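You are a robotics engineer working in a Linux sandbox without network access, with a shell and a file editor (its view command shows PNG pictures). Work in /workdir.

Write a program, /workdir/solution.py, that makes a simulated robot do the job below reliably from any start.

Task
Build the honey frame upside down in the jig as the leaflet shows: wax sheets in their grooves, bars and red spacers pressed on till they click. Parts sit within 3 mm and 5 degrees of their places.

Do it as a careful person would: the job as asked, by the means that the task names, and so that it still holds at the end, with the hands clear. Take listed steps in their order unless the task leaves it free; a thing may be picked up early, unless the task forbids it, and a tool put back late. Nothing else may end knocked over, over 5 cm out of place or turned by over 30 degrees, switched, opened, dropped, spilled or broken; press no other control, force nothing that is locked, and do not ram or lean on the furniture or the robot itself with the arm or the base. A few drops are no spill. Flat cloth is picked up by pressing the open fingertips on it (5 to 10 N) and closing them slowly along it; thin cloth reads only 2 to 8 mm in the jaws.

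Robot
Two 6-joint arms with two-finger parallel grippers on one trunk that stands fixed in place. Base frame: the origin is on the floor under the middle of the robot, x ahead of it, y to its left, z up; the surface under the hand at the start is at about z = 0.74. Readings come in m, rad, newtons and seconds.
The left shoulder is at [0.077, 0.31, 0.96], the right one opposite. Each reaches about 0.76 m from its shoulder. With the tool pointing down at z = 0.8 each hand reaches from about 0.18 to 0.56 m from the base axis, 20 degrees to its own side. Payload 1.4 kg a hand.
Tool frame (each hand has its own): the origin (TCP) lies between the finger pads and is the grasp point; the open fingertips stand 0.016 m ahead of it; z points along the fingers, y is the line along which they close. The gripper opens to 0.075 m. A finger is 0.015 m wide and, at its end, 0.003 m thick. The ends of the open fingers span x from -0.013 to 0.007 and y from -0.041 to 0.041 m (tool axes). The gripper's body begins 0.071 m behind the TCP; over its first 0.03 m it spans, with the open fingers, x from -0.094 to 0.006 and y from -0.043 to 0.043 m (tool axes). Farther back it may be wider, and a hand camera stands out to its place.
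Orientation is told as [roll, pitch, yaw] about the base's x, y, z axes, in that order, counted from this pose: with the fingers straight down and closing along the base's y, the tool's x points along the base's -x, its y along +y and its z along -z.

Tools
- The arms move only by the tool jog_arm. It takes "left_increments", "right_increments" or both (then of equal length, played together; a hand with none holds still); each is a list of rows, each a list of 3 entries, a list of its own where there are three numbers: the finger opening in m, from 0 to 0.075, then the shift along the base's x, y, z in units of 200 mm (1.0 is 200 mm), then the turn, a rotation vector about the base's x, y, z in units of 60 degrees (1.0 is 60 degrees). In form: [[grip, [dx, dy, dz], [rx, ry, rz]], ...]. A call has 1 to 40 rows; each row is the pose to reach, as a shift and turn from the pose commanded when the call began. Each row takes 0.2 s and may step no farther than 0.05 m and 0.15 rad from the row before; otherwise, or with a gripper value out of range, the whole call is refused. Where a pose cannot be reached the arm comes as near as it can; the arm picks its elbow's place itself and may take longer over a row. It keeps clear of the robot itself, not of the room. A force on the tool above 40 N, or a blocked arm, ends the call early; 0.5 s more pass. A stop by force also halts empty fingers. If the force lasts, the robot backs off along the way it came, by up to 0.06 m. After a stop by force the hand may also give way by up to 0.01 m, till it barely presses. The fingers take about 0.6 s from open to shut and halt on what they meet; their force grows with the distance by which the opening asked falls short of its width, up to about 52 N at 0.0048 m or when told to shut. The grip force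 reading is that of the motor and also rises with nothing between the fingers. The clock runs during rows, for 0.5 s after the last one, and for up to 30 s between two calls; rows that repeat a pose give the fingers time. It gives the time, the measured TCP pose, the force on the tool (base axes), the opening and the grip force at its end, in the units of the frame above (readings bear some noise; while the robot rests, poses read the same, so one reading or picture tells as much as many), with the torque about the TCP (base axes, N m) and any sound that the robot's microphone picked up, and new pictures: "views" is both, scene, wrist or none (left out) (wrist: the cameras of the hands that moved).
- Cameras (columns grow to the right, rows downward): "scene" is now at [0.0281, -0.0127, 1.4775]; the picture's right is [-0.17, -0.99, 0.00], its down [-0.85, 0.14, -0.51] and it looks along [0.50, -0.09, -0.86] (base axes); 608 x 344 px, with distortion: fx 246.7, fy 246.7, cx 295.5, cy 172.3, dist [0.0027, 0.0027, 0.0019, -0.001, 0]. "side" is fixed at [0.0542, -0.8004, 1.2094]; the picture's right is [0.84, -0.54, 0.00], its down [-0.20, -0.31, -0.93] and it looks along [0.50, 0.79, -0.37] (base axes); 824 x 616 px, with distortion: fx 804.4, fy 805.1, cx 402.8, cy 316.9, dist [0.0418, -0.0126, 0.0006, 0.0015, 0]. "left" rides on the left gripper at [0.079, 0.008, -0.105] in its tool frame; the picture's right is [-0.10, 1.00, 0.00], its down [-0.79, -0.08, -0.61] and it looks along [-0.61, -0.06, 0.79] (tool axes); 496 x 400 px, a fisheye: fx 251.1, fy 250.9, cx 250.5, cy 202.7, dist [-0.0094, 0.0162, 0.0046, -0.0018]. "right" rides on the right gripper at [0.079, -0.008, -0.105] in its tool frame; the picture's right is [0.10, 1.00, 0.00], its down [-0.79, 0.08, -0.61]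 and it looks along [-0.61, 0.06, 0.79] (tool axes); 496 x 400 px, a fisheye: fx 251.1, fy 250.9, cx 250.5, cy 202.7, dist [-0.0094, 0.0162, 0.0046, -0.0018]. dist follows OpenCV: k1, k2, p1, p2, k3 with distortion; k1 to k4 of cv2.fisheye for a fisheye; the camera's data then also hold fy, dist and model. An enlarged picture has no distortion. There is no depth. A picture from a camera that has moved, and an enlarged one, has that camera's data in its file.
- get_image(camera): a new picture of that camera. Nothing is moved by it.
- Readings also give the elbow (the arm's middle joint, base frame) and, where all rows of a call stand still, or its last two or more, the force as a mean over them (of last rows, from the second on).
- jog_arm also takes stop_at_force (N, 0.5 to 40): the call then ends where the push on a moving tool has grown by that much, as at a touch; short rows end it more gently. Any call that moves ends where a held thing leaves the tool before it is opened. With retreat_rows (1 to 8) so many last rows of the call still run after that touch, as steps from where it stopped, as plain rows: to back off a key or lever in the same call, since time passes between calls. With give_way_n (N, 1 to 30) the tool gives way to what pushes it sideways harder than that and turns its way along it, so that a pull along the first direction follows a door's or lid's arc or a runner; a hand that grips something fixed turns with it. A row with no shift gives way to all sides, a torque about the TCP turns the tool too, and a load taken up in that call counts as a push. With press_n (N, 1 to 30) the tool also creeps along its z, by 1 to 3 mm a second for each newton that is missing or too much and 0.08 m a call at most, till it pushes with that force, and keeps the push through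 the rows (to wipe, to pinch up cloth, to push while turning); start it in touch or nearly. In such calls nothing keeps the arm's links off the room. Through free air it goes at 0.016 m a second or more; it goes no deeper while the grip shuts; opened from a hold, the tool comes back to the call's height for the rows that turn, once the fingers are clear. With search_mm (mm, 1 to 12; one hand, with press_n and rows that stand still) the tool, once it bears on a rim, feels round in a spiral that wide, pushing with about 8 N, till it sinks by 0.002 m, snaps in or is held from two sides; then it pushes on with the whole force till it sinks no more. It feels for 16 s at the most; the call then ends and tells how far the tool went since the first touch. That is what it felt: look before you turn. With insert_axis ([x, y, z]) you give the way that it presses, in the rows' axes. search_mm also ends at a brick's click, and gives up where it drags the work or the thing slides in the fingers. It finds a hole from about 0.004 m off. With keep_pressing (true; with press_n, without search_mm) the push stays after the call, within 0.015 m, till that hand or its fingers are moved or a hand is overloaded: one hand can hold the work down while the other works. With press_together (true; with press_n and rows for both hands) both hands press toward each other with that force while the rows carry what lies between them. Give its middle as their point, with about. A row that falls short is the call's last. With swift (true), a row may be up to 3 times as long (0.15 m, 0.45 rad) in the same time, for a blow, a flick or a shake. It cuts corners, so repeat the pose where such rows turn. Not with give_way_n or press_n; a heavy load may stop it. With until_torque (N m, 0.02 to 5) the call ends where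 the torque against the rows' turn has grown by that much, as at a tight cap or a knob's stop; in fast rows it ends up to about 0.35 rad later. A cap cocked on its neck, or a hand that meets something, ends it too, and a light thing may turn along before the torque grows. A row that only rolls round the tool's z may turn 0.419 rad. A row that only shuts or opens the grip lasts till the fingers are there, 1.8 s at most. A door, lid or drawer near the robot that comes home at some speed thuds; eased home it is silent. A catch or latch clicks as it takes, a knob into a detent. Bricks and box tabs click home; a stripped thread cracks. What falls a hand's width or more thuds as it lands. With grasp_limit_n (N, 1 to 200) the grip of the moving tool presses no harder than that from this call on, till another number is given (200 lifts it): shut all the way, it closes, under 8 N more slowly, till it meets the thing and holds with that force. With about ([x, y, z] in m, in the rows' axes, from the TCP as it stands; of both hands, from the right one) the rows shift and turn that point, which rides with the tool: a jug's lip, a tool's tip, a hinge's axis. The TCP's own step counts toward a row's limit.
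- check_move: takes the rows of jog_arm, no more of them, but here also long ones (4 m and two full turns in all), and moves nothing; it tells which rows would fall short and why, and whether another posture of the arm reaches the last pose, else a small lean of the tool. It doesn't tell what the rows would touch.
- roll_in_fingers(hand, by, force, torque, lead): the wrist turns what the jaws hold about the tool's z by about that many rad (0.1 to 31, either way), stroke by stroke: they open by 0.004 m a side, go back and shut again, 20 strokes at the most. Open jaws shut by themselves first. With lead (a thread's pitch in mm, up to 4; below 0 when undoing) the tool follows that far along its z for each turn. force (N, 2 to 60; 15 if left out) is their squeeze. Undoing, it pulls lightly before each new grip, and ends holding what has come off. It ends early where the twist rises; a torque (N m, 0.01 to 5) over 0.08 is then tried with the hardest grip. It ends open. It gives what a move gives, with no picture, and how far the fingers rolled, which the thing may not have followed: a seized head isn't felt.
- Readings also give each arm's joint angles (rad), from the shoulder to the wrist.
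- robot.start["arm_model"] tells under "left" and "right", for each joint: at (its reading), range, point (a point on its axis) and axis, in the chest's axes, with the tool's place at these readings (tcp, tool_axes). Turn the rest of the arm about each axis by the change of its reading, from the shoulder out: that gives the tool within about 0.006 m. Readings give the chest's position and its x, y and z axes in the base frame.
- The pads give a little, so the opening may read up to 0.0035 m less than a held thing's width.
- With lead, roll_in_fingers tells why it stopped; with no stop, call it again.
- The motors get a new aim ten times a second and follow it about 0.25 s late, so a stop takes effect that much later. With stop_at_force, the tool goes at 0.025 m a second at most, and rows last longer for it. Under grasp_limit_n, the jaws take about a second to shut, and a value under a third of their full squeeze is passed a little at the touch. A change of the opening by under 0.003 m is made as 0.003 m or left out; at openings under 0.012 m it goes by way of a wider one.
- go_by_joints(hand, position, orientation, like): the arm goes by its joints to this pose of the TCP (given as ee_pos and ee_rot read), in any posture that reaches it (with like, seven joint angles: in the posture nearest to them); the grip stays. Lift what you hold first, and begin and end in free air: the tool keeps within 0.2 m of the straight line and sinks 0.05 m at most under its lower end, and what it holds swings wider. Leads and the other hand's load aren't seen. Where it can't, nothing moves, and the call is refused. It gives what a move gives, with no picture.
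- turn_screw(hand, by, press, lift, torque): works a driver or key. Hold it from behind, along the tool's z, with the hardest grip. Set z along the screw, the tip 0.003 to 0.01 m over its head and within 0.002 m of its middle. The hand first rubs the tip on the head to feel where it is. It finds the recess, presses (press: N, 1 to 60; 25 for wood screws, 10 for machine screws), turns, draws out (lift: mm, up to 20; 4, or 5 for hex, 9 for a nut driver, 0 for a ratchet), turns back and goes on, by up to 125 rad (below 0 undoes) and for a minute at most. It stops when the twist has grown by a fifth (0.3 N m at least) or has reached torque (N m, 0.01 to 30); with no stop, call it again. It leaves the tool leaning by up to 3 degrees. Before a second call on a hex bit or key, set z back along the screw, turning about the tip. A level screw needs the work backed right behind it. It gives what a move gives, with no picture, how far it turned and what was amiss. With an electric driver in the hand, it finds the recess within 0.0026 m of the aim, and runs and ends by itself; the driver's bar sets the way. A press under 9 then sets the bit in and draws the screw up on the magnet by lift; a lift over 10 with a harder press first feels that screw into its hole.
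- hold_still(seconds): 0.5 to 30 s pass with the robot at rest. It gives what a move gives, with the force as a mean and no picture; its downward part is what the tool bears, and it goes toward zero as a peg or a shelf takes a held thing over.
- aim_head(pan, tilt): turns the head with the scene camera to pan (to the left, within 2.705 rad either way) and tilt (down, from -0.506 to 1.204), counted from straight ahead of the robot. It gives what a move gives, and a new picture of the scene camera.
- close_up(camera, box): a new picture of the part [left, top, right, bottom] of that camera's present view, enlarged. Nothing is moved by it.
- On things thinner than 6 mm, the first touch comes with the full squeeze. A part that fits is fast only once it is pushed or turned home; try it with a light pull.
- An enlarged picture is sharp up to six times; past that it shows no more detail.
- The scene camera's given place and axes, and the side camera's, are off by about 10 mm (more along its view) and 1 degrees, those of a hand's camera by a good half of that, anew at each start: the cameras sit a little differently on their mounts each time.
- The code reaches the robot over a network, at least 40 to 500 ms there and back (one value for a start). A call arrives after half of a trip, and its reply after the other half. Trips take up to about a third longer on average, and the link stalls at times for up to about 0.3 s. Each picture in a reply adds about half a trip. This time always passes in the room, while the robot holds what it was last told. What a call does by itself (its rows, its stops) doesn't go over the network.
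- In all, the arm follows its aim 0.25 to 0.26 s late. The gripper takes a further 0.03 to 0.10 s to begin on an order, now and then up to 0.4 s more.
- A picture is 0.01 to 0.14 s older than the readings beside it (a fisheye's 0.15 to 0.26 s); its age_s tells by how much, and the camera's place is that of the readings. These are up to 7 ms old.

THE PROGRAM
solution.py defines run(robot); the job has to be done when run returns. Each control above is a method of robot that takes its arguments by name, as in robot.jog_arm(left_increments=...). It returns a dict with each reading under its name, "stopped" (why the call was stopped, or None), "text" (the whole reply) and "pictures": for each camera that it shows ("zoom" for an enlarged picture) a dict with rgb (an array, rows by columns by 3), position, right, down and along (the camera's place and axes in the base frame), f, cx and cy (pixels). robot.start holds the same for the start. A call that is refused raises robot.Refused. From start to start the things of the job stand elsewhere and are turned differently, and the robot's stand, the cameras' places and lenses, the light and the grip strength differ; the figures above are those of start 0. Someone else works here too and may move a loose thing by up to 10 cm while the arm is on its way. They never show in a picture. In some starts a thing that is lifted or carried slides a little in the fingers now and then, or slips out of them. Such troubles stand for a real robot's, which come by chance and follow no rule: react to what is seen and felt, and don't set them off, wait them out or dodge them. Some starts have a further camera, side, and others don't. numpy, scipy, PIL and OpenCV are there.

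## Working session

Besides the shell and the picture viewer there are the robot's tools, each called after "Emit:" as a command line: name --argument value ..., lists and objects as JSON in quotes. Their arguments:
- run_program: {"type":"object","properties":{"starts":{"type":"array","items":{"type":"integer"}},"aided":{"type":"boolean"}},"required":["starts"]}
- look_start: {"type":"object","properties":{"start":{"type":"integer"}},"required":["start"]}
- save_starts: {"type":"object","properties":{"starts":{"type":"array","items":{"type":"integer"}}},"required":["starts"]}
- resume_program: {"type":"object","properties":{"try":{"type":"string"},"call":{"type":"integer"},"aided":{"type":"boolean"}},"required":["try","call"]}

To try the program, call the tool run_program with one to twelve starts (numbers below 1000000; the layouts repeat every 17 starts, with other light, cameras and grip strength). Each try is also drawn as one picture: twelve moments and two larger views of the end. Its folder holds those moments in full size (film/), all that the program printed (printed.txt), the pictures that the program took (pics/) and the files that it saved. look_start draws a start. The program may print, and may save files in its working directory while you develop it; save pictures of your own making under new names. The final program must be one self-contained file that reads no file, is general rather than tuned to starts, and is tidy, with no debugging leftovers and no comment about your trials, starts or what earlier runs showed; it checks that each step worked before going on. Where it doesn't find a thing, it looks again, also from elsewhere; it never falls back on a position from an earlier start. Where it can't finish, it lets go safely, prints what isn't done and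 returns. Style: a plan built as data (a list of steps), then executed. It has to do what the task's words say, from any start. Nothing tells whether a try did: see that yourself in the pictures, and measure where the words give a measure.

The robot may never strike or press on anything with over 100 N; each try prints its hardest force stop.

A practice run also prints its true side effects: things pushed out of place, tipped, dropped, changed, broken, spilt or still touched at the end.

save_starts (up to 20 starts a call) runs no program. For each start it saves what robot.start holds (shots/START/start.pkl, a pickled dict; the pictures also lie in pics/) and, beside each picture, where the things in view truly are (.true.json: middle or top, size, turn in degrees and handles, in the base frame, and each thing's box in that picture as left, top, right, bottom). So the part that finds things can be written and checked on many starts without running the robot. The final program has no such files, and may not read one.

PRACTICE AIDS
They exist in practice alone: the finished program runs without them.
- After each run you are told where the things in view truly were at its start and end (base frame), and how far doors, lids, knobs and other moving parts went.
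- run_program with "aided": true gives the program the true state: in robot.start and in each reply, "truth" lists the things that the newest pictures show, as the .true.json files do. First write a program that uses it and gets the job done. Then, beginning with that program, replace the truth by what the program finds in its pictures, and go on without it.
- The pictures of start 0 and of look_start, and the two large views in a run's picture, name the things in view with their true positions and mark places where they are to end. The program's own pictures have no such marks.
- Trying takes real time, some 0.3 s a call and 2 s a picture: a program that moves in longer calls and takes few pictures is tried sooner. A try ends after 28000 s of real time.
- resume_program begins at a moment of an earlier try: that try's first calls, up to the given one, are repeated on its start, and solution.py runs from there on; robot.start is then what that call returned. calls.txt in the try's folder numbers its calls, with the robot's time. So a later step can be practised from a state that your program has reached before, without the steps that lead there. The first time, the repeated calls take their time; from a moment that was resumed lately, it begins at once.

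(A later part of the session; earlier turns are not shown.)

View /tmp/scenes0.png

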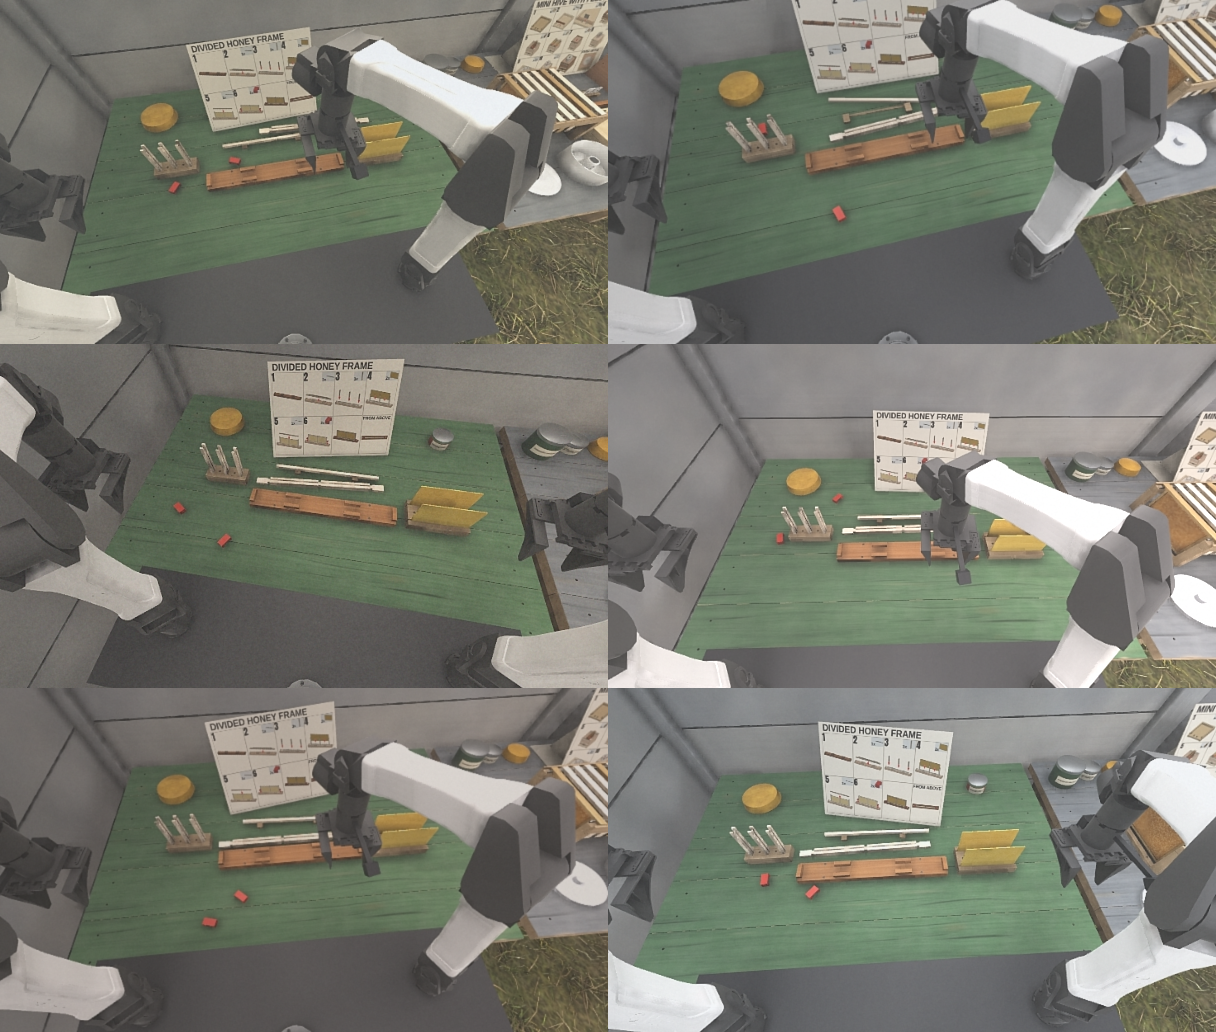

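View /tmp/scenes1.png

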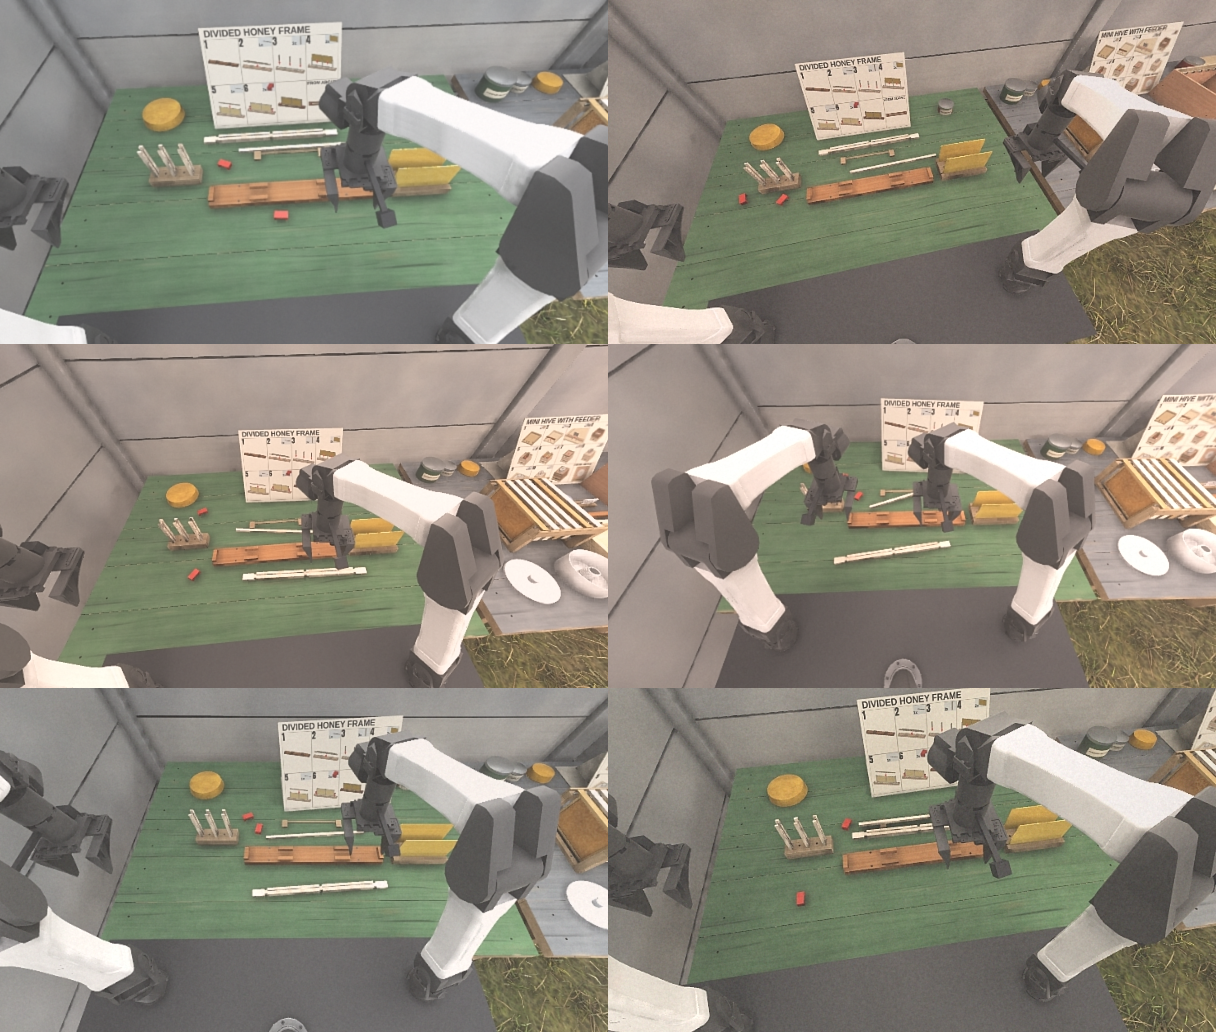

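View /tmp/scenes2.png

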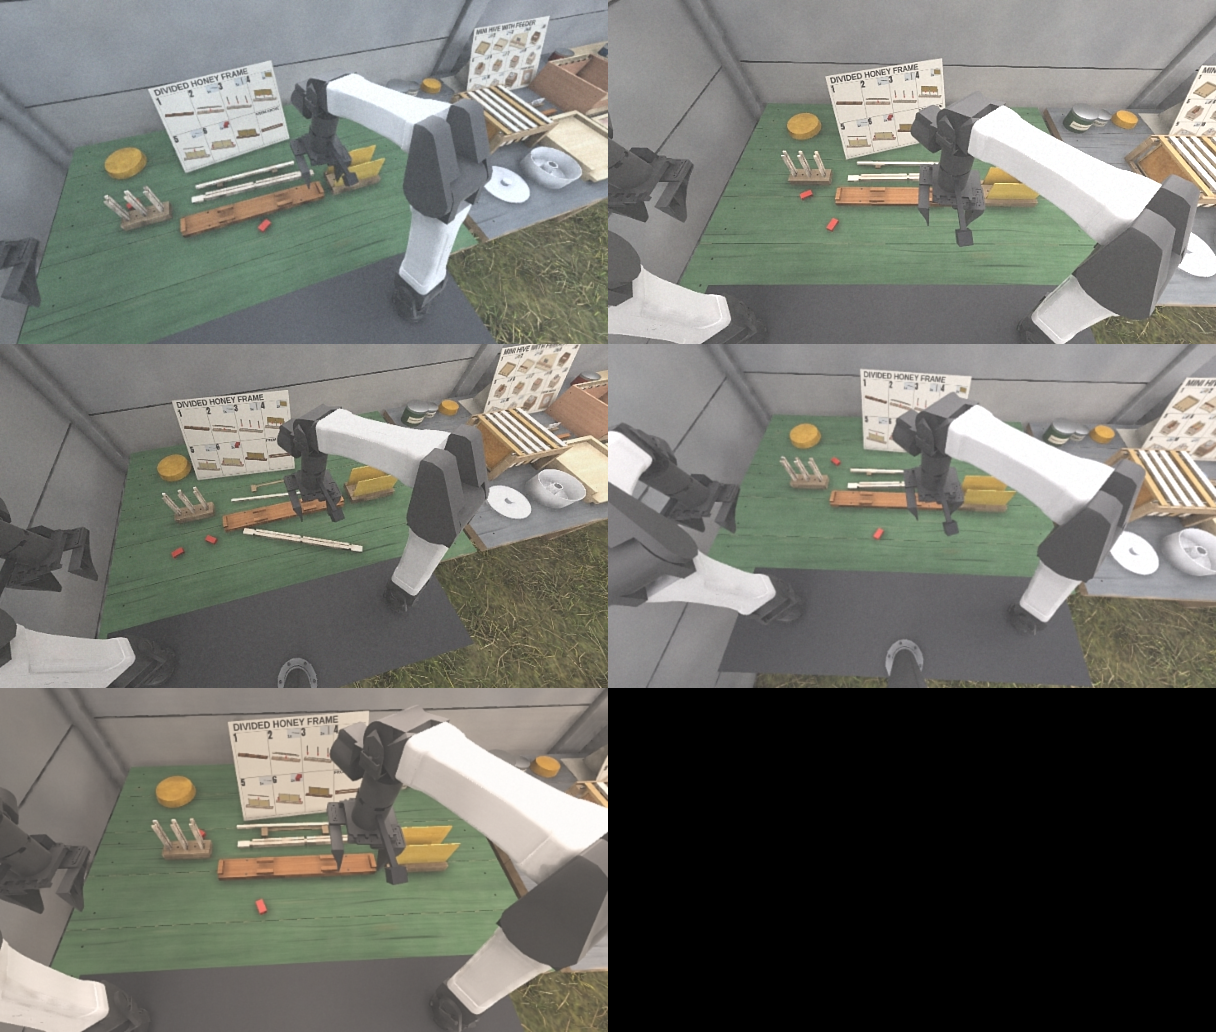

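```bash
cd /workdir; cat > solution.py <<'E'
import numpy as np, pickle
from PIL import Image
def run(robot):
    print(robot.start.keys())
    print(robot.start.get('truth'))
    def cu(cam, box, name):
        r=robot.close_up(camera=cam, box=box)
        p=r['pictures']['zoom']
        print(name, p['rgb'].shape, {k:v for k,v in p.items() if k!='rgb'})
        Image.fromarray(p['rgb']).save(name+'.png')
        return r
    r=cu('scene',[262,10,410,118],'leaf_all')
    print(r['text'], r.keys())
    cu('scene',[265,25,340,72],'leaf_a')
    cu('scene',[332,25,407,72],'leaf_b')
    cu('scene',[265,68,340,115],'leaf_c')
    cu('scene',[332,68,407,115],'leaf_d')
    cu('scene',[240,115,330,175],'jigL')
    cu('scene',[315,120,405,185],'jigR')
    cu('scene',[190,90,260,145],'rack')
    cu('scene',[400,135,495,195],'wax')
    cu('side',[400,130,780,430],'s_leaf')
E
```

```text
(no output)
```

Emit:
run_program --starts '[2]' --aided true

```text
start 2: the program ran to its end; ended at 2 s after 10 calls; force stops 0; side effects: none; picture: runs/002_start2/film.png
truly, at the start (base frame, m): grooved top bar middle [0.555, 0.039, 0.748], turned -86.0 degrees; wax foundation sheet middle [0.451, -0.335, 0.804], turned -90.0 degrees; wax foundation sheet middle [0.509, -0.335, 0.804], turned -90.0 degrees; side bar middle [0.54, 0.405, 0.816], turned -90.0 degrees; side bar middle [0.54, 0.355, 0.816], turned -90.0 degrees; side bar middle [0.54, 0.305, 0.816], turned -90.0 degrees; thin bottom bar middle [0.605, 0.02, 0.755], turned -90.0 degrees; frame spacer middle [0.388, 0.475, 0.747], turned 145.0 degrees; frame spacer middle [0.301, 0.296, 0.747], turned -119.0 degrees
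truly, at the end (base frame, m): grooved top bar middle [0.555, 0.039, 0.748], turned -86.0 degrees; wax foundation sheet middle [0.451, -0.335, 0.804], turned -90.0 degrees; wax foundation sheet middle [0.509, -0.335, 0.804], turned -90.0 degrees; side bar middle [0.54, 0.405, 0.816], turned -90.0 degrees; side bar middle [0.54, 0.355, 0.816], turned -90.0 degrees; side bar middle [0.54, 0.305, 0.816], turned -90.0 degrees; thin bottom bar middle [0.605, 0.02, 0.755], turned -90.0 degrees; frame spacer middle [0.388, 0.475, 0.747], turned 145.0 degrees; frame spacer middle [0.301, 0.296, 0.747], turned -119.0 degrees
': 817.4, 'cx': 174.3, 'cy': 519.1, 'age_s': 0.036}
3.19 times; it has an f, cx and cy of its own dict_keys(['stopped', 'text', '3.19 times; it has an f, cx and cy of its own', 'truth', 'pictures'])
leaf_a (346, 608, 3) {'position': array([0.0261, 0.013 , 1.4757]), 'right': array([ 0.1767, -0.9843,  0.    ]), 'down': array([-0.8577, -0.154 , -0.4906]), 'along': array([ 0.4829,  0.0867, -0.8714]), 'f': 1875.0, 'cx': 251.9, 'cy': 1080.8, 'age_s': 0.025}
leaf_b (346, 608, 3) {'position': array([0.0261, 0.013 , 1.4757]), 'right': array([ 0.1767, -0.9843,  0.    ]), 'down': array([-0.8577, -0.154 , -0.4906]), 'along': array([ 0.4829,  0.0867, -0.8714]), 'f': 1878.3, 'cx': -239.6, 'cy': 1082.7, 'age_s': 0.024}
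leaf_c (346, 608, 3) {'position': array([0.0261, 0.013 , 1.4757]), 'right': array([ 0.1767, -0.9843,  0.    ]), 'down': array([-0.8577, -0.154 , -0.4906]), 'along': array([ 0.4829,  0.0867, -0.8714]), 'f': 1878.3, 'cx': 252.1, 'cy': 766.1, 'age_s': 0.023}
leaf_d (346, 608, 3) {'position': array([0.0261, 0.013 , 1.4757]), 'right': array([ 0.1767, -0.9843,  0.    ]), 'down': array([-0.8577, -0.154 , -0.4906]), 'along': array([ 0.4829,  0.0867, -0.8714]), 'f': 1875.0, 'cx': -238.7, 'cy': 765.4, 'age_s': 0.022}
jigL (346, 608, 3) {'position': array([0.0261, 0.013 , 1.4757]), 'right': array([ 0.1767, -0.9843,  0.    ]), 'down': array([-0.8577, -0.154 , -0.4906]), 'along': array([ 0.4829,  0.0867, -0.8714]), 'f': 1473.3, 'cx': 364.2, 'cy': 329.8, 'age_s': 0.031}
jigR (346, 608, 3) {'position': array([0.0261, 0.013 , 1.4757]), 'right': array([ 0.1767, -0.9843,  0.    ]), 'down': array([-0.8577, -0.154 , -0.4906]), 'along': array([ 0.4829,  0.0867, -0.8714]), 'f': 1357.6, 'cx': -38.2, 'cy': 278.1, 'age_s': 0.03}
rack (346, 608, 3) {'position': array([0.0261, 0.013 , 1.4757]), 'right': array([ 0.1767, -0.9843,  0.    ]), 'down': array([-0.8577, -0.154 , -0.4906]), 'along': array([ 0.4829,  0.0867, -0.8714]), 'f': 1608.0, 'cx': 745.9, 'cy': 517.0, 'age_s': 0.029}
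wax (346, 608, 3) {'position': array([0.0261, 0.013 , 1.4757]), 'right': array([ 0.1767, -0.9843,  0.    ]), 'down': array([-0.8577, -0.154 , -0.4906]), 'along': array([ 0.4829,  0.0867, -0.8714]), 'f': 1471.2, 'cx': -569.1, 'cy': 215.6, 'age_s': 0.039}
s_leaf (613, 824, 3) {'position': array([-0.0452, -1.1464,  1.1409]), 'right': array([ 0.9072, -0.4207,  0.    ]), 'down': array([-0.0782, -0.1686, -0.9826]), 'along': array([ 0.4134,  0.8914, -0.1858]), 'f': 1712.3, 'cx': 32.3, 'cy': 381.9, 'age_s': 0.125}
```

```bash
cd /workdir; ls -R runs/002_start2; head -c 1500 runs/002_start2/printed.txt; cat > /tmp/tile.py <<'E'
import sys
from PIL import Image
out=sys.argv[1]; n=int(sys.argv[2]); fs=sys.argv[3:]
ims=[Image.open(f).convert('RGB') for f in fs]
w=max(i.width for i in ims); h=max(i.height for i in ims)
W=Image.new('RGB',(w*n,h*((len(ims)+n-1)//n)))
for k,i in enumerate(ims): W.paste(i,((k%n)*w,(k//n)*h))
W.save(out)
E
mkdir -p tools; cp /tmp/tile.py tools/; cd runs/002_start2; python3 /tmp/tile.py /tmp/a.png 2 leaf_a.png leaf_b.png leaf_c.png leaf_d.png;  python3 /tmp/tile.py /tmp/b.png 2 jigL.png jigR.png rack.png wax.png
```

```text
runs/002_start2:
calls.txt
film
film.png
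jigL.png
jigR.png
leaf_a.png
leaf_all.png
leaf_b.png
leaf_c.png
leaf_d.png
pics
printed.txt
rack.png
s_leaf.png
solution.py
wax.png

runs/002_start2/film:
00_0s.png
01_0s.png
02_0s.png
03_0s.png
04_0s.png
05_0s.png
06_2s.png
07_2s.png
08_2s.png
09_2s.png
10_2s.png
11_2s.png

runs/002_start2/pics:
000_left.json
000_left.png
000_right.json
000_right.png
000_scene.json
000_scene.png
000_side.json
000_side.png
001_zoom.json
001_zoom.png
002_zoom.json
002_zoom.png
003_zoom.json
003_zoom.png
004_zoom.json
004_zoom.png
005_zoom.json
005_zoom.png
006_zoom.json
006_zoom.png
007_zoom.json
007_zoom.png
008_zoom.json
008_zoom.png
009_zoom.json
009_zoom.png
010_zoom.json
010_zoom.png
dict_keys(['stopped', 'text', 'clock', 'left_ee_pos', 'left_ee_rot', 'left_wrist_force', 'left_ft_torque', 'left_gripper_width', 'left_grip_force', 'left_joint angles', 'left_elbow', 'right_ee_pos', 'right_ee_rot', 'right_wrist_force', 'right_ft_torque', 'right_gripper_width', 'right_grip_force', 'right_joint angles', 'right_elbow', 'chest position', 'chest axes', 'head pan, tilt', 'truth', 'pictures', 'arm_model'])
[{'name': 'grooved top bar', 'centre': [0.555, 0.039, 0.748], 'size': [0.432, 0.022, 0.016], 'yaw': -86.0, 'tilt': 0, 'foot_top_z': [0.74, 0.756]}, {'name': 'wax foundation sheet', 'centre': [0.451, -0.335, 0.804], 'size': [0.169, 0.002, 0.116], 'yaw': -90.0, 'tilt': 1, 'foot_top_z': [0.746, 0.862]}, {'name': 'wax foundation sheet', 'centre': [0.509, -0.335, 0.804], 'size': [0.169, 0.002, 0.116], 'yaw': -90.0, 'tilt': 1, 'foot_top_z': [0.746, 0.862]}, {'name': 'side bar', 'centre': [0.54, 0.405, 0.816], 'size': [0.009, 0.022, 0.14], 'yaw': -90.0, 'tilt': 0, 'foot_top_z': [0.746, 0.886]}, {'name': 'side bar', 'centre': [0.54, 0.355, 0.816], 'size': [0.009, 0.022, 0.14], 'yaw': -90.0, 'tilt': 0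, 'foot_top_z': [0.746, 0.886]}, {'name': 'side bar', 'centre': [0.54, 0.305, 0.816], 'size': [0.009, 0.022, 0.14], 'yaw': -90.0, 'tilt': 0, 'foot_top_z': [0.746, 0.886]}, {'name': 'thin bottom bar', 'centre': [0.605, 0.02, 0.755], 'size': [0.356, 0.01, 0.01], 'yaw': -90.0, 'tilt': 0, 'foot_top_z': [0.75, 0.76]}, {'name': 'frame spacer', 'centre': [0.388, 0.475, 0.747], 'size'
```

View /tmp/a.png

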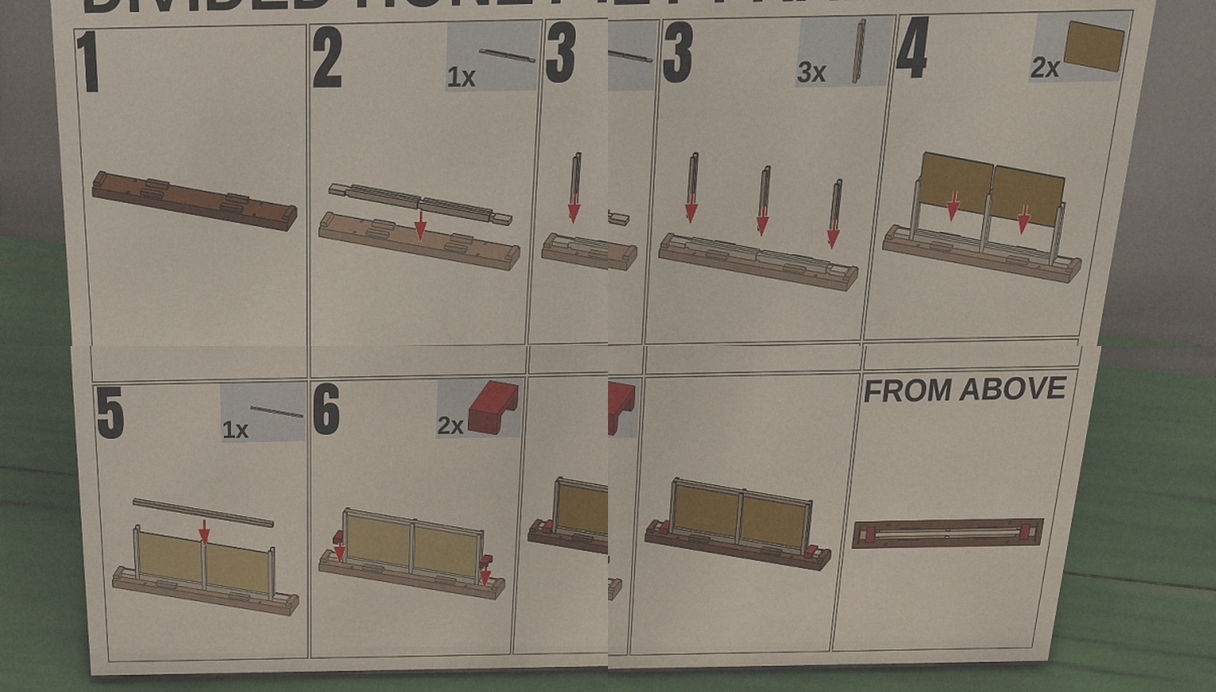

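View /tmp/b.png

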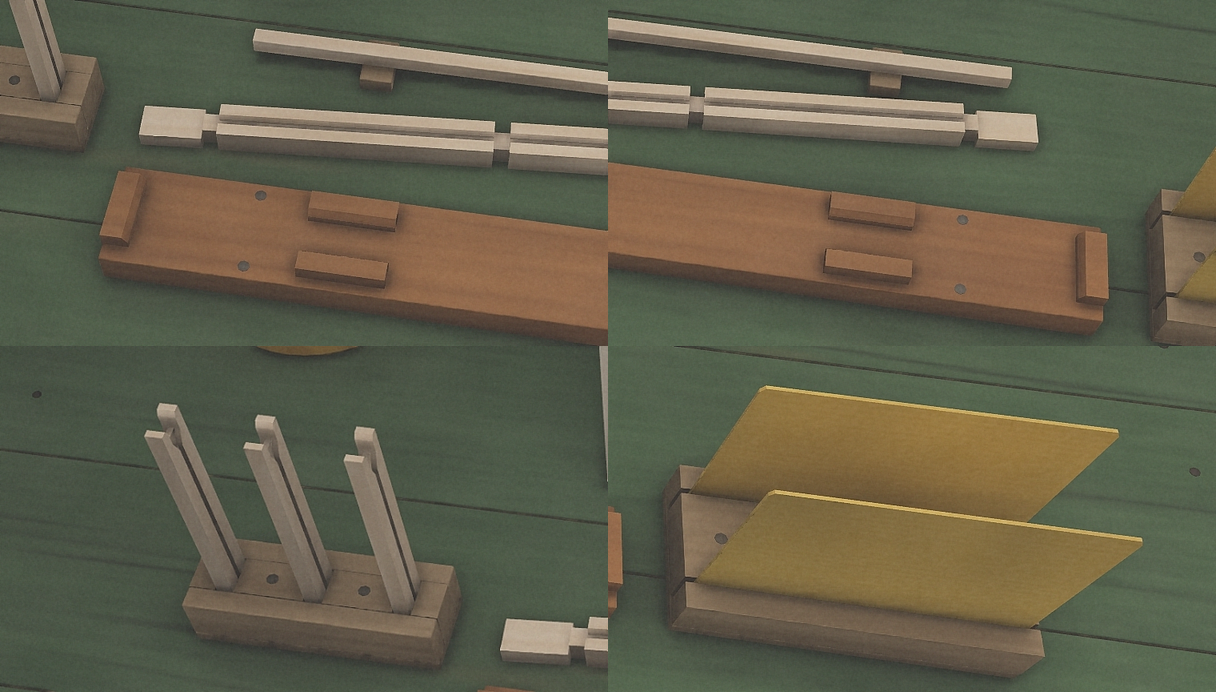

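View /workdir/runs/002_start2/film.png

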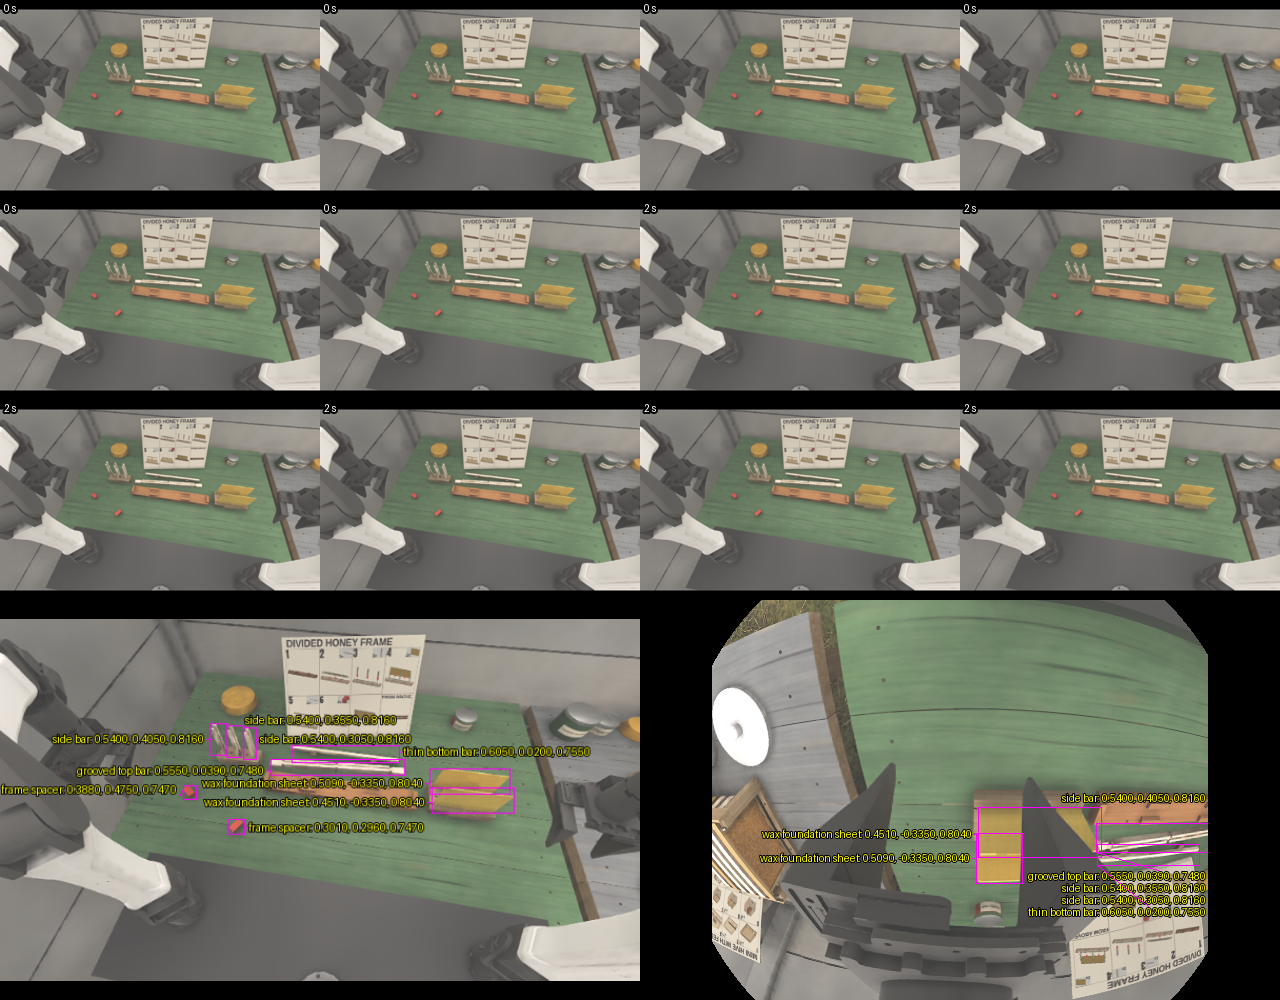

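```bash
mkdir -p /workdir/dev; cd /workdir; cat > dev/kin.py <<'E'
import numpy as np, pickle
from scipy.spatial.transform import Rotation as Rot
R0=np.diag([-1.,1.,-1.])
def rotv(v): return Rot.from_rotvec(v).as_matrix()
def logr(R): return Rot.from_matrix(R).as_rotvec()
def rpy(e): return Rot.from_euler('xyz',e).as_matrix()@R0
def axrot(a,t):
    K=np.array([[0,-a[2],a[1]],[a[2],0,-a[0]],[-a[1],a[0],0]])
    return np.eye(3)+np.sin(t)*K+(1-np.cos(t))*K@K
class Kin:
    def __init__(s,start,side):
        m=start['arm_model'][side]; idx=[0,1,3,4,5,6]
        C=np.array(start['chest axes']).T; c=np.array(start['chest position'])
        s.q0=np.array(m['at'])[idx]; s.rng=np.array(m['range'])[idx]
        s.pt=np.array(m['point'])[idx]@C.T+c; s.ax=np.array(m['axis'])[idx]@C.T
        s.ax/=np.linalg.norm(s.ax,axis=1)[:,None]
        s.p0=C@np.array(m['tcp'])+c; s.R0=C@np.array(m['tool_axes']).T
    def fk(s,q,full=False):
        R=np.eye(3); t=np.zeros(3); P=[];A=[]
        for i in range(6):
            P.append(R@s.pt[i]+t); A.append(R@s.ax[i])
            Q=axrot(s.ax[i],q[i]-s.q0[i]); t=t+R@(s.pt[i]-Q@s.pt[i]); R=R@Q
        p=R@s.p0+t
        if full: return p,R@s.R0,np.array(P),np.array(A)
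        return p,R@s.R0
    def ik(s,p,R,q=None,it=60):
        q=(s.q0 if q is None else q).copy()
        for _ in range(it):
            pp,RR,P,A=s.fk(q,True)
            e=np.r_[p-pp,0.3*logr(R@RR.T)]
            if np.linalg.norm(e)<1e-5: break
            J=np.c_[np.cross(A,pp-P),0.3*A].T
            d=J.T@np.linalg.solve(J@J.T+1e-4*np.eye(6),e)
            d*=min(1,0.3/np.abs(d).max())
            q=np.clip(q+d,s.rng[:,0],s.rng[:,1])
        return q,np.linalg.norm(e)
E
cat > /tmp/r.py <<'E'
import sys; sys.path.insert(0,'/workdir/dev')
from kin import *
np.set_printoptions(precision=3,suppress=True,linewidth=150)
st=pickle.load(open('/workdir/shots/0/start.pkl','rb'))
K={h:Kin(st,h) for h in('left','right')}
k=K['left']
print(k.fk(np.array([0,0,np.pi/2,np.pi/2,np.pi/2,0]),True))
for s in (3,9,13):
    s2=pickle.load(open(f'/workdir/shots/{s}/start.pkl','rb'))
    for h in K:
        q=np.array(s2['arm_model'][h]['at'])[[0,1,3,4,5,6]]
        p,R=K[h].fk(q); print(p-s2[h+'_ee_pos'], logr(R@rpy(s2[h+'_ee_rot']).T))
def Rx(a): return rotv([np.radians(a),0,0])
def Ry(a): return rotv([0,np.radians(a),0])
def Rz(a): return rotv([0,0,np.radians(a)])
# max x reach for left arm
def maxx(y,z,R):
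    q=None;best=None
    for x in np.arange(0.3,0.85,0.005):
        q,e=k.ik(np.array([x,y,z]),R,q)
        if e<1e-4 and q[2]>0.5: best=x
    return best
for name,R,z in [('down yaw0',R0,.755),('pitch20',Ry(-20)@R0,.755),('pitch35',Ry(-35)@R0,.755),('yaw+90',Rz(90)@R0,.755),('yaw-90',Rz(-90)@R0,.755),
  ('yaw+90 roll-30',Rx(-30)@Rz(90)@R0,.755),('yaw-90 roll-30',Rx(-30)@Rz(-90)@R0,.755),('yaw+90 roll-50',Rx(-50)@Rz(90)@R0,.755),('yaw-90 roll-50',Rx(-50)@Rz(-90)@R0,.755),
  ('yaw+90 pitch20',Ry(-20)@Rz(90)@R0,.755),('yaw-90 pitch20',Ry(-20)@Rz(-90)@R0,.755),
  ('hi yaw+90',Rz(90)@R0,1.0),('hi yaw-90',Rz(-90)@R0,1.0),('hi yaw+90 roll-45',Rx(-45)@Rz(90)@R0,1.0),('hi yaw-90 roll-45',Rx(-45)@Rz(-90)@R0,1.0),('hi pitch45',Ry(-45)@R0,1.0)]:
    print(f'{name:22s}',R[:,2],[ (y,round(maxx(y,z,R) or 0,3)) for y in (-0.1,0,0.1,0.2,0.3,0.45)])
E
python3 /tmp/r.py
```

```text
(array([0.281, 0.3  , 1.044]), array([[-1., -0., -0.],
       [-0.,  1.,  0.],
       [ 0.,  0., -1.]]), array([[0.06 , 0.3  , 0.919],
       [0.08 , 0.3  , 0.96 ],
       [0.08 , 0.3  , 1.224],
       [0.325, 0.3  , 1.284],
       [0.365, 0.3  , 1.21 ],
       [0.325, 0.3  , 1.175]]), array([[ 0.,  0., -1.],
       [-0.,  1.,  0.],
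       [-0.,  1., -0.],
       [-0.,  1.,  0.],
       [ 1.,  0., -0.],
       [ 0., -0.,  1.]]))
[0. 0. 0.] [ 0.    -0.001  0.001]
[0. 0. 0.] [-0. -0.  0.]
[-0.  0. -0.] [0.001 0.    0.   ]
[-0.  0.  0.] [-0.     0.     0.001]
[ 0. -0.  0.] [ 0.    -0.001 -0.001]
[0. 0. 0.] [-0.    -0.     0.001]
down yaw0              [ 0.  0. -1.] [(-0.1, np.float64(0.36)), (0, np.float64(0.45)), (0.1, np.float64(0.505)), (0.2, np.float64(0.535)), (0.3, np.float64(0.545)), (0.45, np.float64(0.52))]
pitch20                [ 0.342  0.    -0.94 ] [(-0.1, np.float64(0.45)), (0, np.float64(0.535)), (0.1, np.float64(0.59)), (0.2, np.float64(0.62)), (0.3, np.float64(0.63)), (0.45, np.float64(0.605))]
pitch35                [ 0.574  0.    -0.819] [(-0.1, np.float64(0.515)), (0, np.float64(0.6)), (0.1, np.float64(0.655)), (0.2, np.float64(0.68)), (0.3, np.float64(0.69)), (0.45, np.float64(0.67))]
yaw+90                 [ 0.  0. -1.] [(-0.1, 0), (0, 0), (0.1, np.float64(0.565)), (0.2, np.float64(0.585)), (0.3, np.float64(0.585)), (0.45, np.float64(0.55))]
yaw-90                 [ 0.  0. -1.] [(-0.1, np.float64(0.35)), (0, np.float64(0.46)), (0.1, np.float64(0.53)), (0.2, np.float64(0.57)), (0.3, np.float64(0.585)), (0.45, np.float64(0.575))]
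yaw+90 roll-30         [ 0.    -0.5   -0.866] [(-0.1, 0), (0, np.float64(0.575)), (0.1, np.float64(0.59)), (0.2, np.float64(0.585)), (0.3, np.float64(0.565)), (0.45, np.float64(0.49))]
yaw-90 roll-30         [ 0.    -0.5   -0.866] [(-0.1, np.float64(0.485)), (0, np.float64(0.545)), (0.1, np.float64(0.58)), (0.2, np.float64(0.59)), (0.3, np.float64(0.585)), (0.45, np.float64(0.535))]
yaw+90 roll-50         [ 0.    -0.766 -0.643] [(-0.1, 0), (0, np.float64(0.59)), (0.1, np.float64(0.59)), (0.2, np.float64(0.575)), (0.3, np.float64(0.535)), (0.45, np.float64(0.4))]
yaw-90 roll-50         [ 0.    -0.766 -0.643] [(-0.1, np.float64(0.545)), (0, np.float64(0.58)), (0.1, np.float64(0.595)), (0.2, np.float64(0.59)), (0.3, np.float64(0.565)), (0.45, 0)]
yaw+90 pitch20         [ 0.342  0.    -0.94 ] [(-0.1, 0), (0, np.float64(0.605)), (0.1, np.float64(0.65)), (0.2, np.float64(0.67)), (0.3, np.float64(0.67)), (0.45, np.float64(0.635))]
yaw-90 pitch20         [ 0.342  0.    -0.94 ] [(-0.1, np.float64(0.435)), (0, np.float64(0.545)), (0.1, np.float64(0.61)), (0.2, np.float64(0.65)), (0.3, np.float64(0.67)), (0.45, np.float64(0.66))]
hi yaw+90              [ 0.  0. -1.] [(-0.1, 0), (0, 0), (0.1, np.float64(0.425)), (0.2, np.float64(0.45)), (0.3, np.float64(0.455)), (0.45, np.float64(0.405))]
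hi yaw-90              [ 0.  0. -1.] [(-0.1, 0), (0, 0), (0.1, np.float64(0.375)), (0.2, np.float64(0.43)), (0.3, np.float64(0.455)), (0.45, np.float64(0.44))]
hi yaw+90 roll-45      [ 0.    -0.707 -0.707] [(-0.1, 0), (0, np.float64(0.55)), (0.1, np.float64(0.555)), (0.2, np.float64(0.515)), (0.3, 0), (0.45, 0)]
hi yaw-90 roll-45      [ 0.    -0.707 -0.707] [(-0.1, np.float64(0.455)), (0, np.float64(0.5)), (0.1, np.float64(0.52)), (0.2, np.float64(0.495)), (0.3, 0), (0.45, 0)]
hi pitch45             [ 0.707  0.    -0.707] [(-0.1, np.float64(0.45)), (0, np.float64(0.565)), (0.1, np.float64(0.625)), (0.2, np.float64(0.655)), (0.3, np.float64(0.67)), (0.45, np.float64(0.645))]
```

```bash
cd /workdir; cat > dev/ex.py <<'E'
import numpy as np, pickle, sys
from kin import *
from PIL import Image
np.set_printoptions(precision=4,suppress=True,linewidth=170)
def Rx(a): return rotv([np.radians(a),0,0])
def Ry(a): return rotv([0,np.radians(a),0])
def Rz(a): return rotv([0,0,np.radians(a)])
class Ex:
    def __init__(s,robot):
        s.r=robot; s.last=robot.start; s.cmd={h:s.pose(h) for h in('left','right')}; s.grip={h:0.075 for h in s.cmd}; s.pics={}
    def pose(s,h): return np.array(s.last[h+'_ee_pos']), rpy(s.last[h+'_ee_rot'])
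    def go(s,h,p,R=None,grip=None,step=0.04,hold=0,**kw):
        p0,Ra=s.cmd[h]; R=Ra if R is None else R; p=np.array(p,float)
        if grip is not None: s.grip[h]=grip
        w=logr(R@Ra.T); n=int(max(1,np.ceil(np.linalg.norm(p-p0)/step),np.ceil(np.linalg.norm(w)/0.13)))
        rows=[[s.grip[h],list((p-p0)*i/n/0.2),list(w*i/n/(np.pi/3))] for i in range(1,n+1)]
        rows+=[rows[-1]]*hold
        s.last=s.r.jog_arm(**{h+'_increments':rows},**kw); s.cmd[h]=(p,R)
        pm,Rm=s.pose(h)
        print(h,'t',s.last['clock'],'cmd',p,'err mm',(pm-p)*1e3,'deg',np.degrees(logr(Rm@R.T)).round(2),'F',s.last[h+'_wrist_force'],s.last['stopped'])
        return s.last
    def snap(s,cam,name,box=None):
        r=s.r.get_image(camera=cam) if box is None else s.r.close_up(camera=cam,box=box)
        p=r['pictures'][cam if box is None else 'zoom']; p=dict(p); p['cam']=cam; p['hands']={h:s.pose(h) for h in s.cmd}; p['width']={h:s.last[h+'_gripper_width'] for h in s.cmd}
        p['q']={h:s.last[h+'_joint angles'] for h in s.cmd}; p['truth']=r.get('truth')
        Image.fromarray(p['rgb']).save(name+'.png'); pickle.dump(p,open(name+'.pkl','wb')); return p
E
cat > solution.py <<'E'
import sys; sys.path.insert(0,'/workdir/dev')
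from ex import *
def run(robot):
    e=Ex(robot)
    r=e.go('left',[0.30,0.42,0.96],R0)
    print(r['text'])
    r=e.go('left',[0.36,0.36,0.93],Ry(-30)@R0,hold=2)
    e.snap('left','l1')
    e.snap('left','l1z',[100,60,400,300])
    e.go('left',[0.44,0.32,0.90],Rz(20)@Ry(-60)@R0,hold=2)
    e.snap('left','l2')
    e.go('left',[0.40,0.18,0.86],Rz(-30)@Ry(-20)@R0,hold=2)
    e.snap('left','l3')
    e.snap('scene','s3')
    e.go('right',[0.40,-0.15,0.90],Rz(60)@Ry(-30)@R0,hold=2)
    e.snap('right','r1')
    e.snap('scene','s4')
    p=e.cmd['left'][0].copy()
    for ax in range(3):
        for d in [1,1,1,1,1,1,1,1,-1,-1,-1,-1,-1,-1,-1,-1]:
            p[ax]+=d*1e-3
            e.go('left',p.copy())
    print(robot.hold_still(seconds=2)['text'])
E
```

```text
(no output)
```

Emit:
run_program --starts '[2]' --aided true

```text
start 2: the program ran to its end; ended at 51 s after 61 calls; force stops 0; side effects: none; picture: runs/003_start2/film.png
truly, at the start (base frame, m): grooved top bar middle [0.555, 0.039, 0.748], turned -86.0 degrees; wax foundation sheet middle [0.451, -0.335, 0.804], turned -90.0 degrees; wax foundation sheet middle [0.509, -0.335, 0.804], turned -90.0 degrees; side bar middle [0.54, 0.405, 0.816], turned -90.0 degrees; side bar middle [0.54, 0.355, 0.816], turned -90.0 degrees; side bar middle [0.54, 0.305, 0.816], turned -90.0 degrees; thin bottom bar middle [0.605, 0.02, 0.755], turned -90.0 degrees; frame spacer middle [0.388, 0.475, 0.747], turned 145.0 degrees; frame spacer middle [0.301, 0.296, 0.747], turned -119.0 degrees
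truly, at the end (base frame, m): grooved top bar middle [0.555, 0.039, 0.748], turned -86.0 degrees; wax foundation sheet middle [0.451, -0.335, 0.804], turned -90.0 degrees; wax foundation sheet middle [0.509, -0.335, 0.804], turned -90.0 degrees; side bar middle [0.54, 0.405, 0.816], turned -90.0 degrees; side bar middle [0.54, 0.355, 0.816], turned -90.0 degrees; side bar middle [0.54, 0.305, 0.816], turned -90.0 degrees; thin bottom bar middle [0.605, 0.02, 0.755], turned -90.0 degrees; frame spacer middle [0.388, 0.475, 0.747], turned 145.0 degrees; frame spacer middle [0.301, 0.296, 0.747], turned -119.0 degrees; honey frame leaflet middle [0.785, 0.03, 0.873], turned -80.0 degrees
.6] deg [ 0.44  0.22 -0.1 ] F [2.0, 0.8, -0.8] None
left t 37.9 cmd [0.4   0.18  0.862] err mm [-0.2  2.2 -4.5] deg [ 0.44  0.22 -0.1 ] F [1.4, 1.7, -1.7] None
left t 38.6 cmd [0.4   0.18  0.863] err mm [-0.4  2.3 -5.5] deg [ 0.44  0.22 -0.1 ] F [1.2, 0.6, -1.3] None
left t 39.4 cmd [0.4   0.18  0.864] err mm [-1.5  2.4 -6.5] deg [ 0.5   0.44 -0.12] F [0.5, 0.9, -1.1] None
left t 40.2 cmd [0.4   0.18  0.865] err mm [-2.2  2.5 -7.6] deg [ 0.54  0.62 -0.14] F [0.1, 0.7, -1.3] None
left t 40.9 cmd [0.4   0.18  0.866] err mm [-2.7  2.4 -7.2] deg [ 0.6   0.72 -0.14] F [-1.6, 1.6, -1.9] None
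left t 41.7 cmd [0.4   0.18  0.867] err mm [-3.   2.6 -7.9] deg [ 0.6   0.72 -0.14] F [0.7, 0.1, -2.4] None
left t 42.4 cmd [0.4   0.18  0.868] err mm [-3.1  2.6 -7.6] deg [ 0.6   0.72 -0.14] F [-0.4, 0.1, -1.8] None
left t 43.2 cmd [0.4   0.18  0.867] err mm [-3.   2.5 -6.6] deg [ 0.6   0.72 -0.14] F [0.5, 0.9, -1.3] None
left t 44.0 cmd [0.4   0.18  0.866] err mm [-2.9  2.6 -5.5] deg [ 0.6   0.72 -0.14] F [-0.1, 0.9, -2.1] None
left t 44.7 cmd [0.4   0.18  0.865] err mm [-2.9  2.6 -4.5] deg [ 0.6   0.72 -0.14] F [0.2, 0.4, -1.5] None
left t 45.5 cmd [0.4   0.18  0.864] err mm [-2.8  2.6 -3.5] deg [ 0.6   0.72 -0.14] F [0.4, 0.6, -1.8] None
left t 46.2 cmd [0.4   0.18  0.863] err mm [-2.6  2.3 -2.4] deg [ 0.54  0.62 -0.14] F [1.9, 0.7, -1.2] None
left t 47.0 cmd [0.4   0.18  0.862] err mm [-2.2  2.2 -1.5] deg [ 0.49  0.52 -0.14] F [-1.1, 0.3, -0.5] None
left t 47.7 cmd [0.4   0.18  0.861] err mm [-1.4  1.9 -0.3] deg [ 0.46  0.26 -0.1 ] F [0.9, -0.3, -0.2] None
left t 48.5 cmd [0.4  0.18 0.86] err mm [-0.9  1.9  0.6] deg [ 0.44  0.22 -0.1 ] F [0.0, 0.4, 0.5] None
clock: 51.0
left_ee_pos: [0.3991, 0.1819, 0.8606]
left_ee_rot: [0.005, -0.342, -0.527]
left_wrist_force: [0.0, 1.0, 0.8]
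left_mean force: [0.09, 0.23, 0.32]
left_ft_torque: [0.05, 0.05, -0.02]
left_gripper_width: 0.0749
left_grip_force: 0.0
left_joint angles: [0.33, 0.284, 0.0, 1.984, 0.536, 1.51, -0.187]
left_elbow: [0.1491, 0.27, 1.2132]
right_ee_pos: [0.3985, -0.1529, 0.9017]
right_ee_rot: [-0.003, -0.513, 1.037]
right_wrist_force: [-1.7, -0.8, -0.2]
right_mean force: [-1.63, -0.51, -0.24]
right_ft_torque: [-0.05, -0.02, -0.02]
right_gripper_width: 0.0749
right_grip_force: 0.1
right_joint angles: [0.335, 0.18, 0.0, 1.97, 0.583, 1.25, -0.634]
right_elbow: [0.1231, -0.278, 1.2199]
chest position: [-0.0002, -0.0001, 0.96]
chest axes: [[1.0, 0.0, 0.0], [0.0, 1.0, 0.0], [0.0, 0.0, 1.0]]
head pan, tilt: [0.178, 1.058]
```

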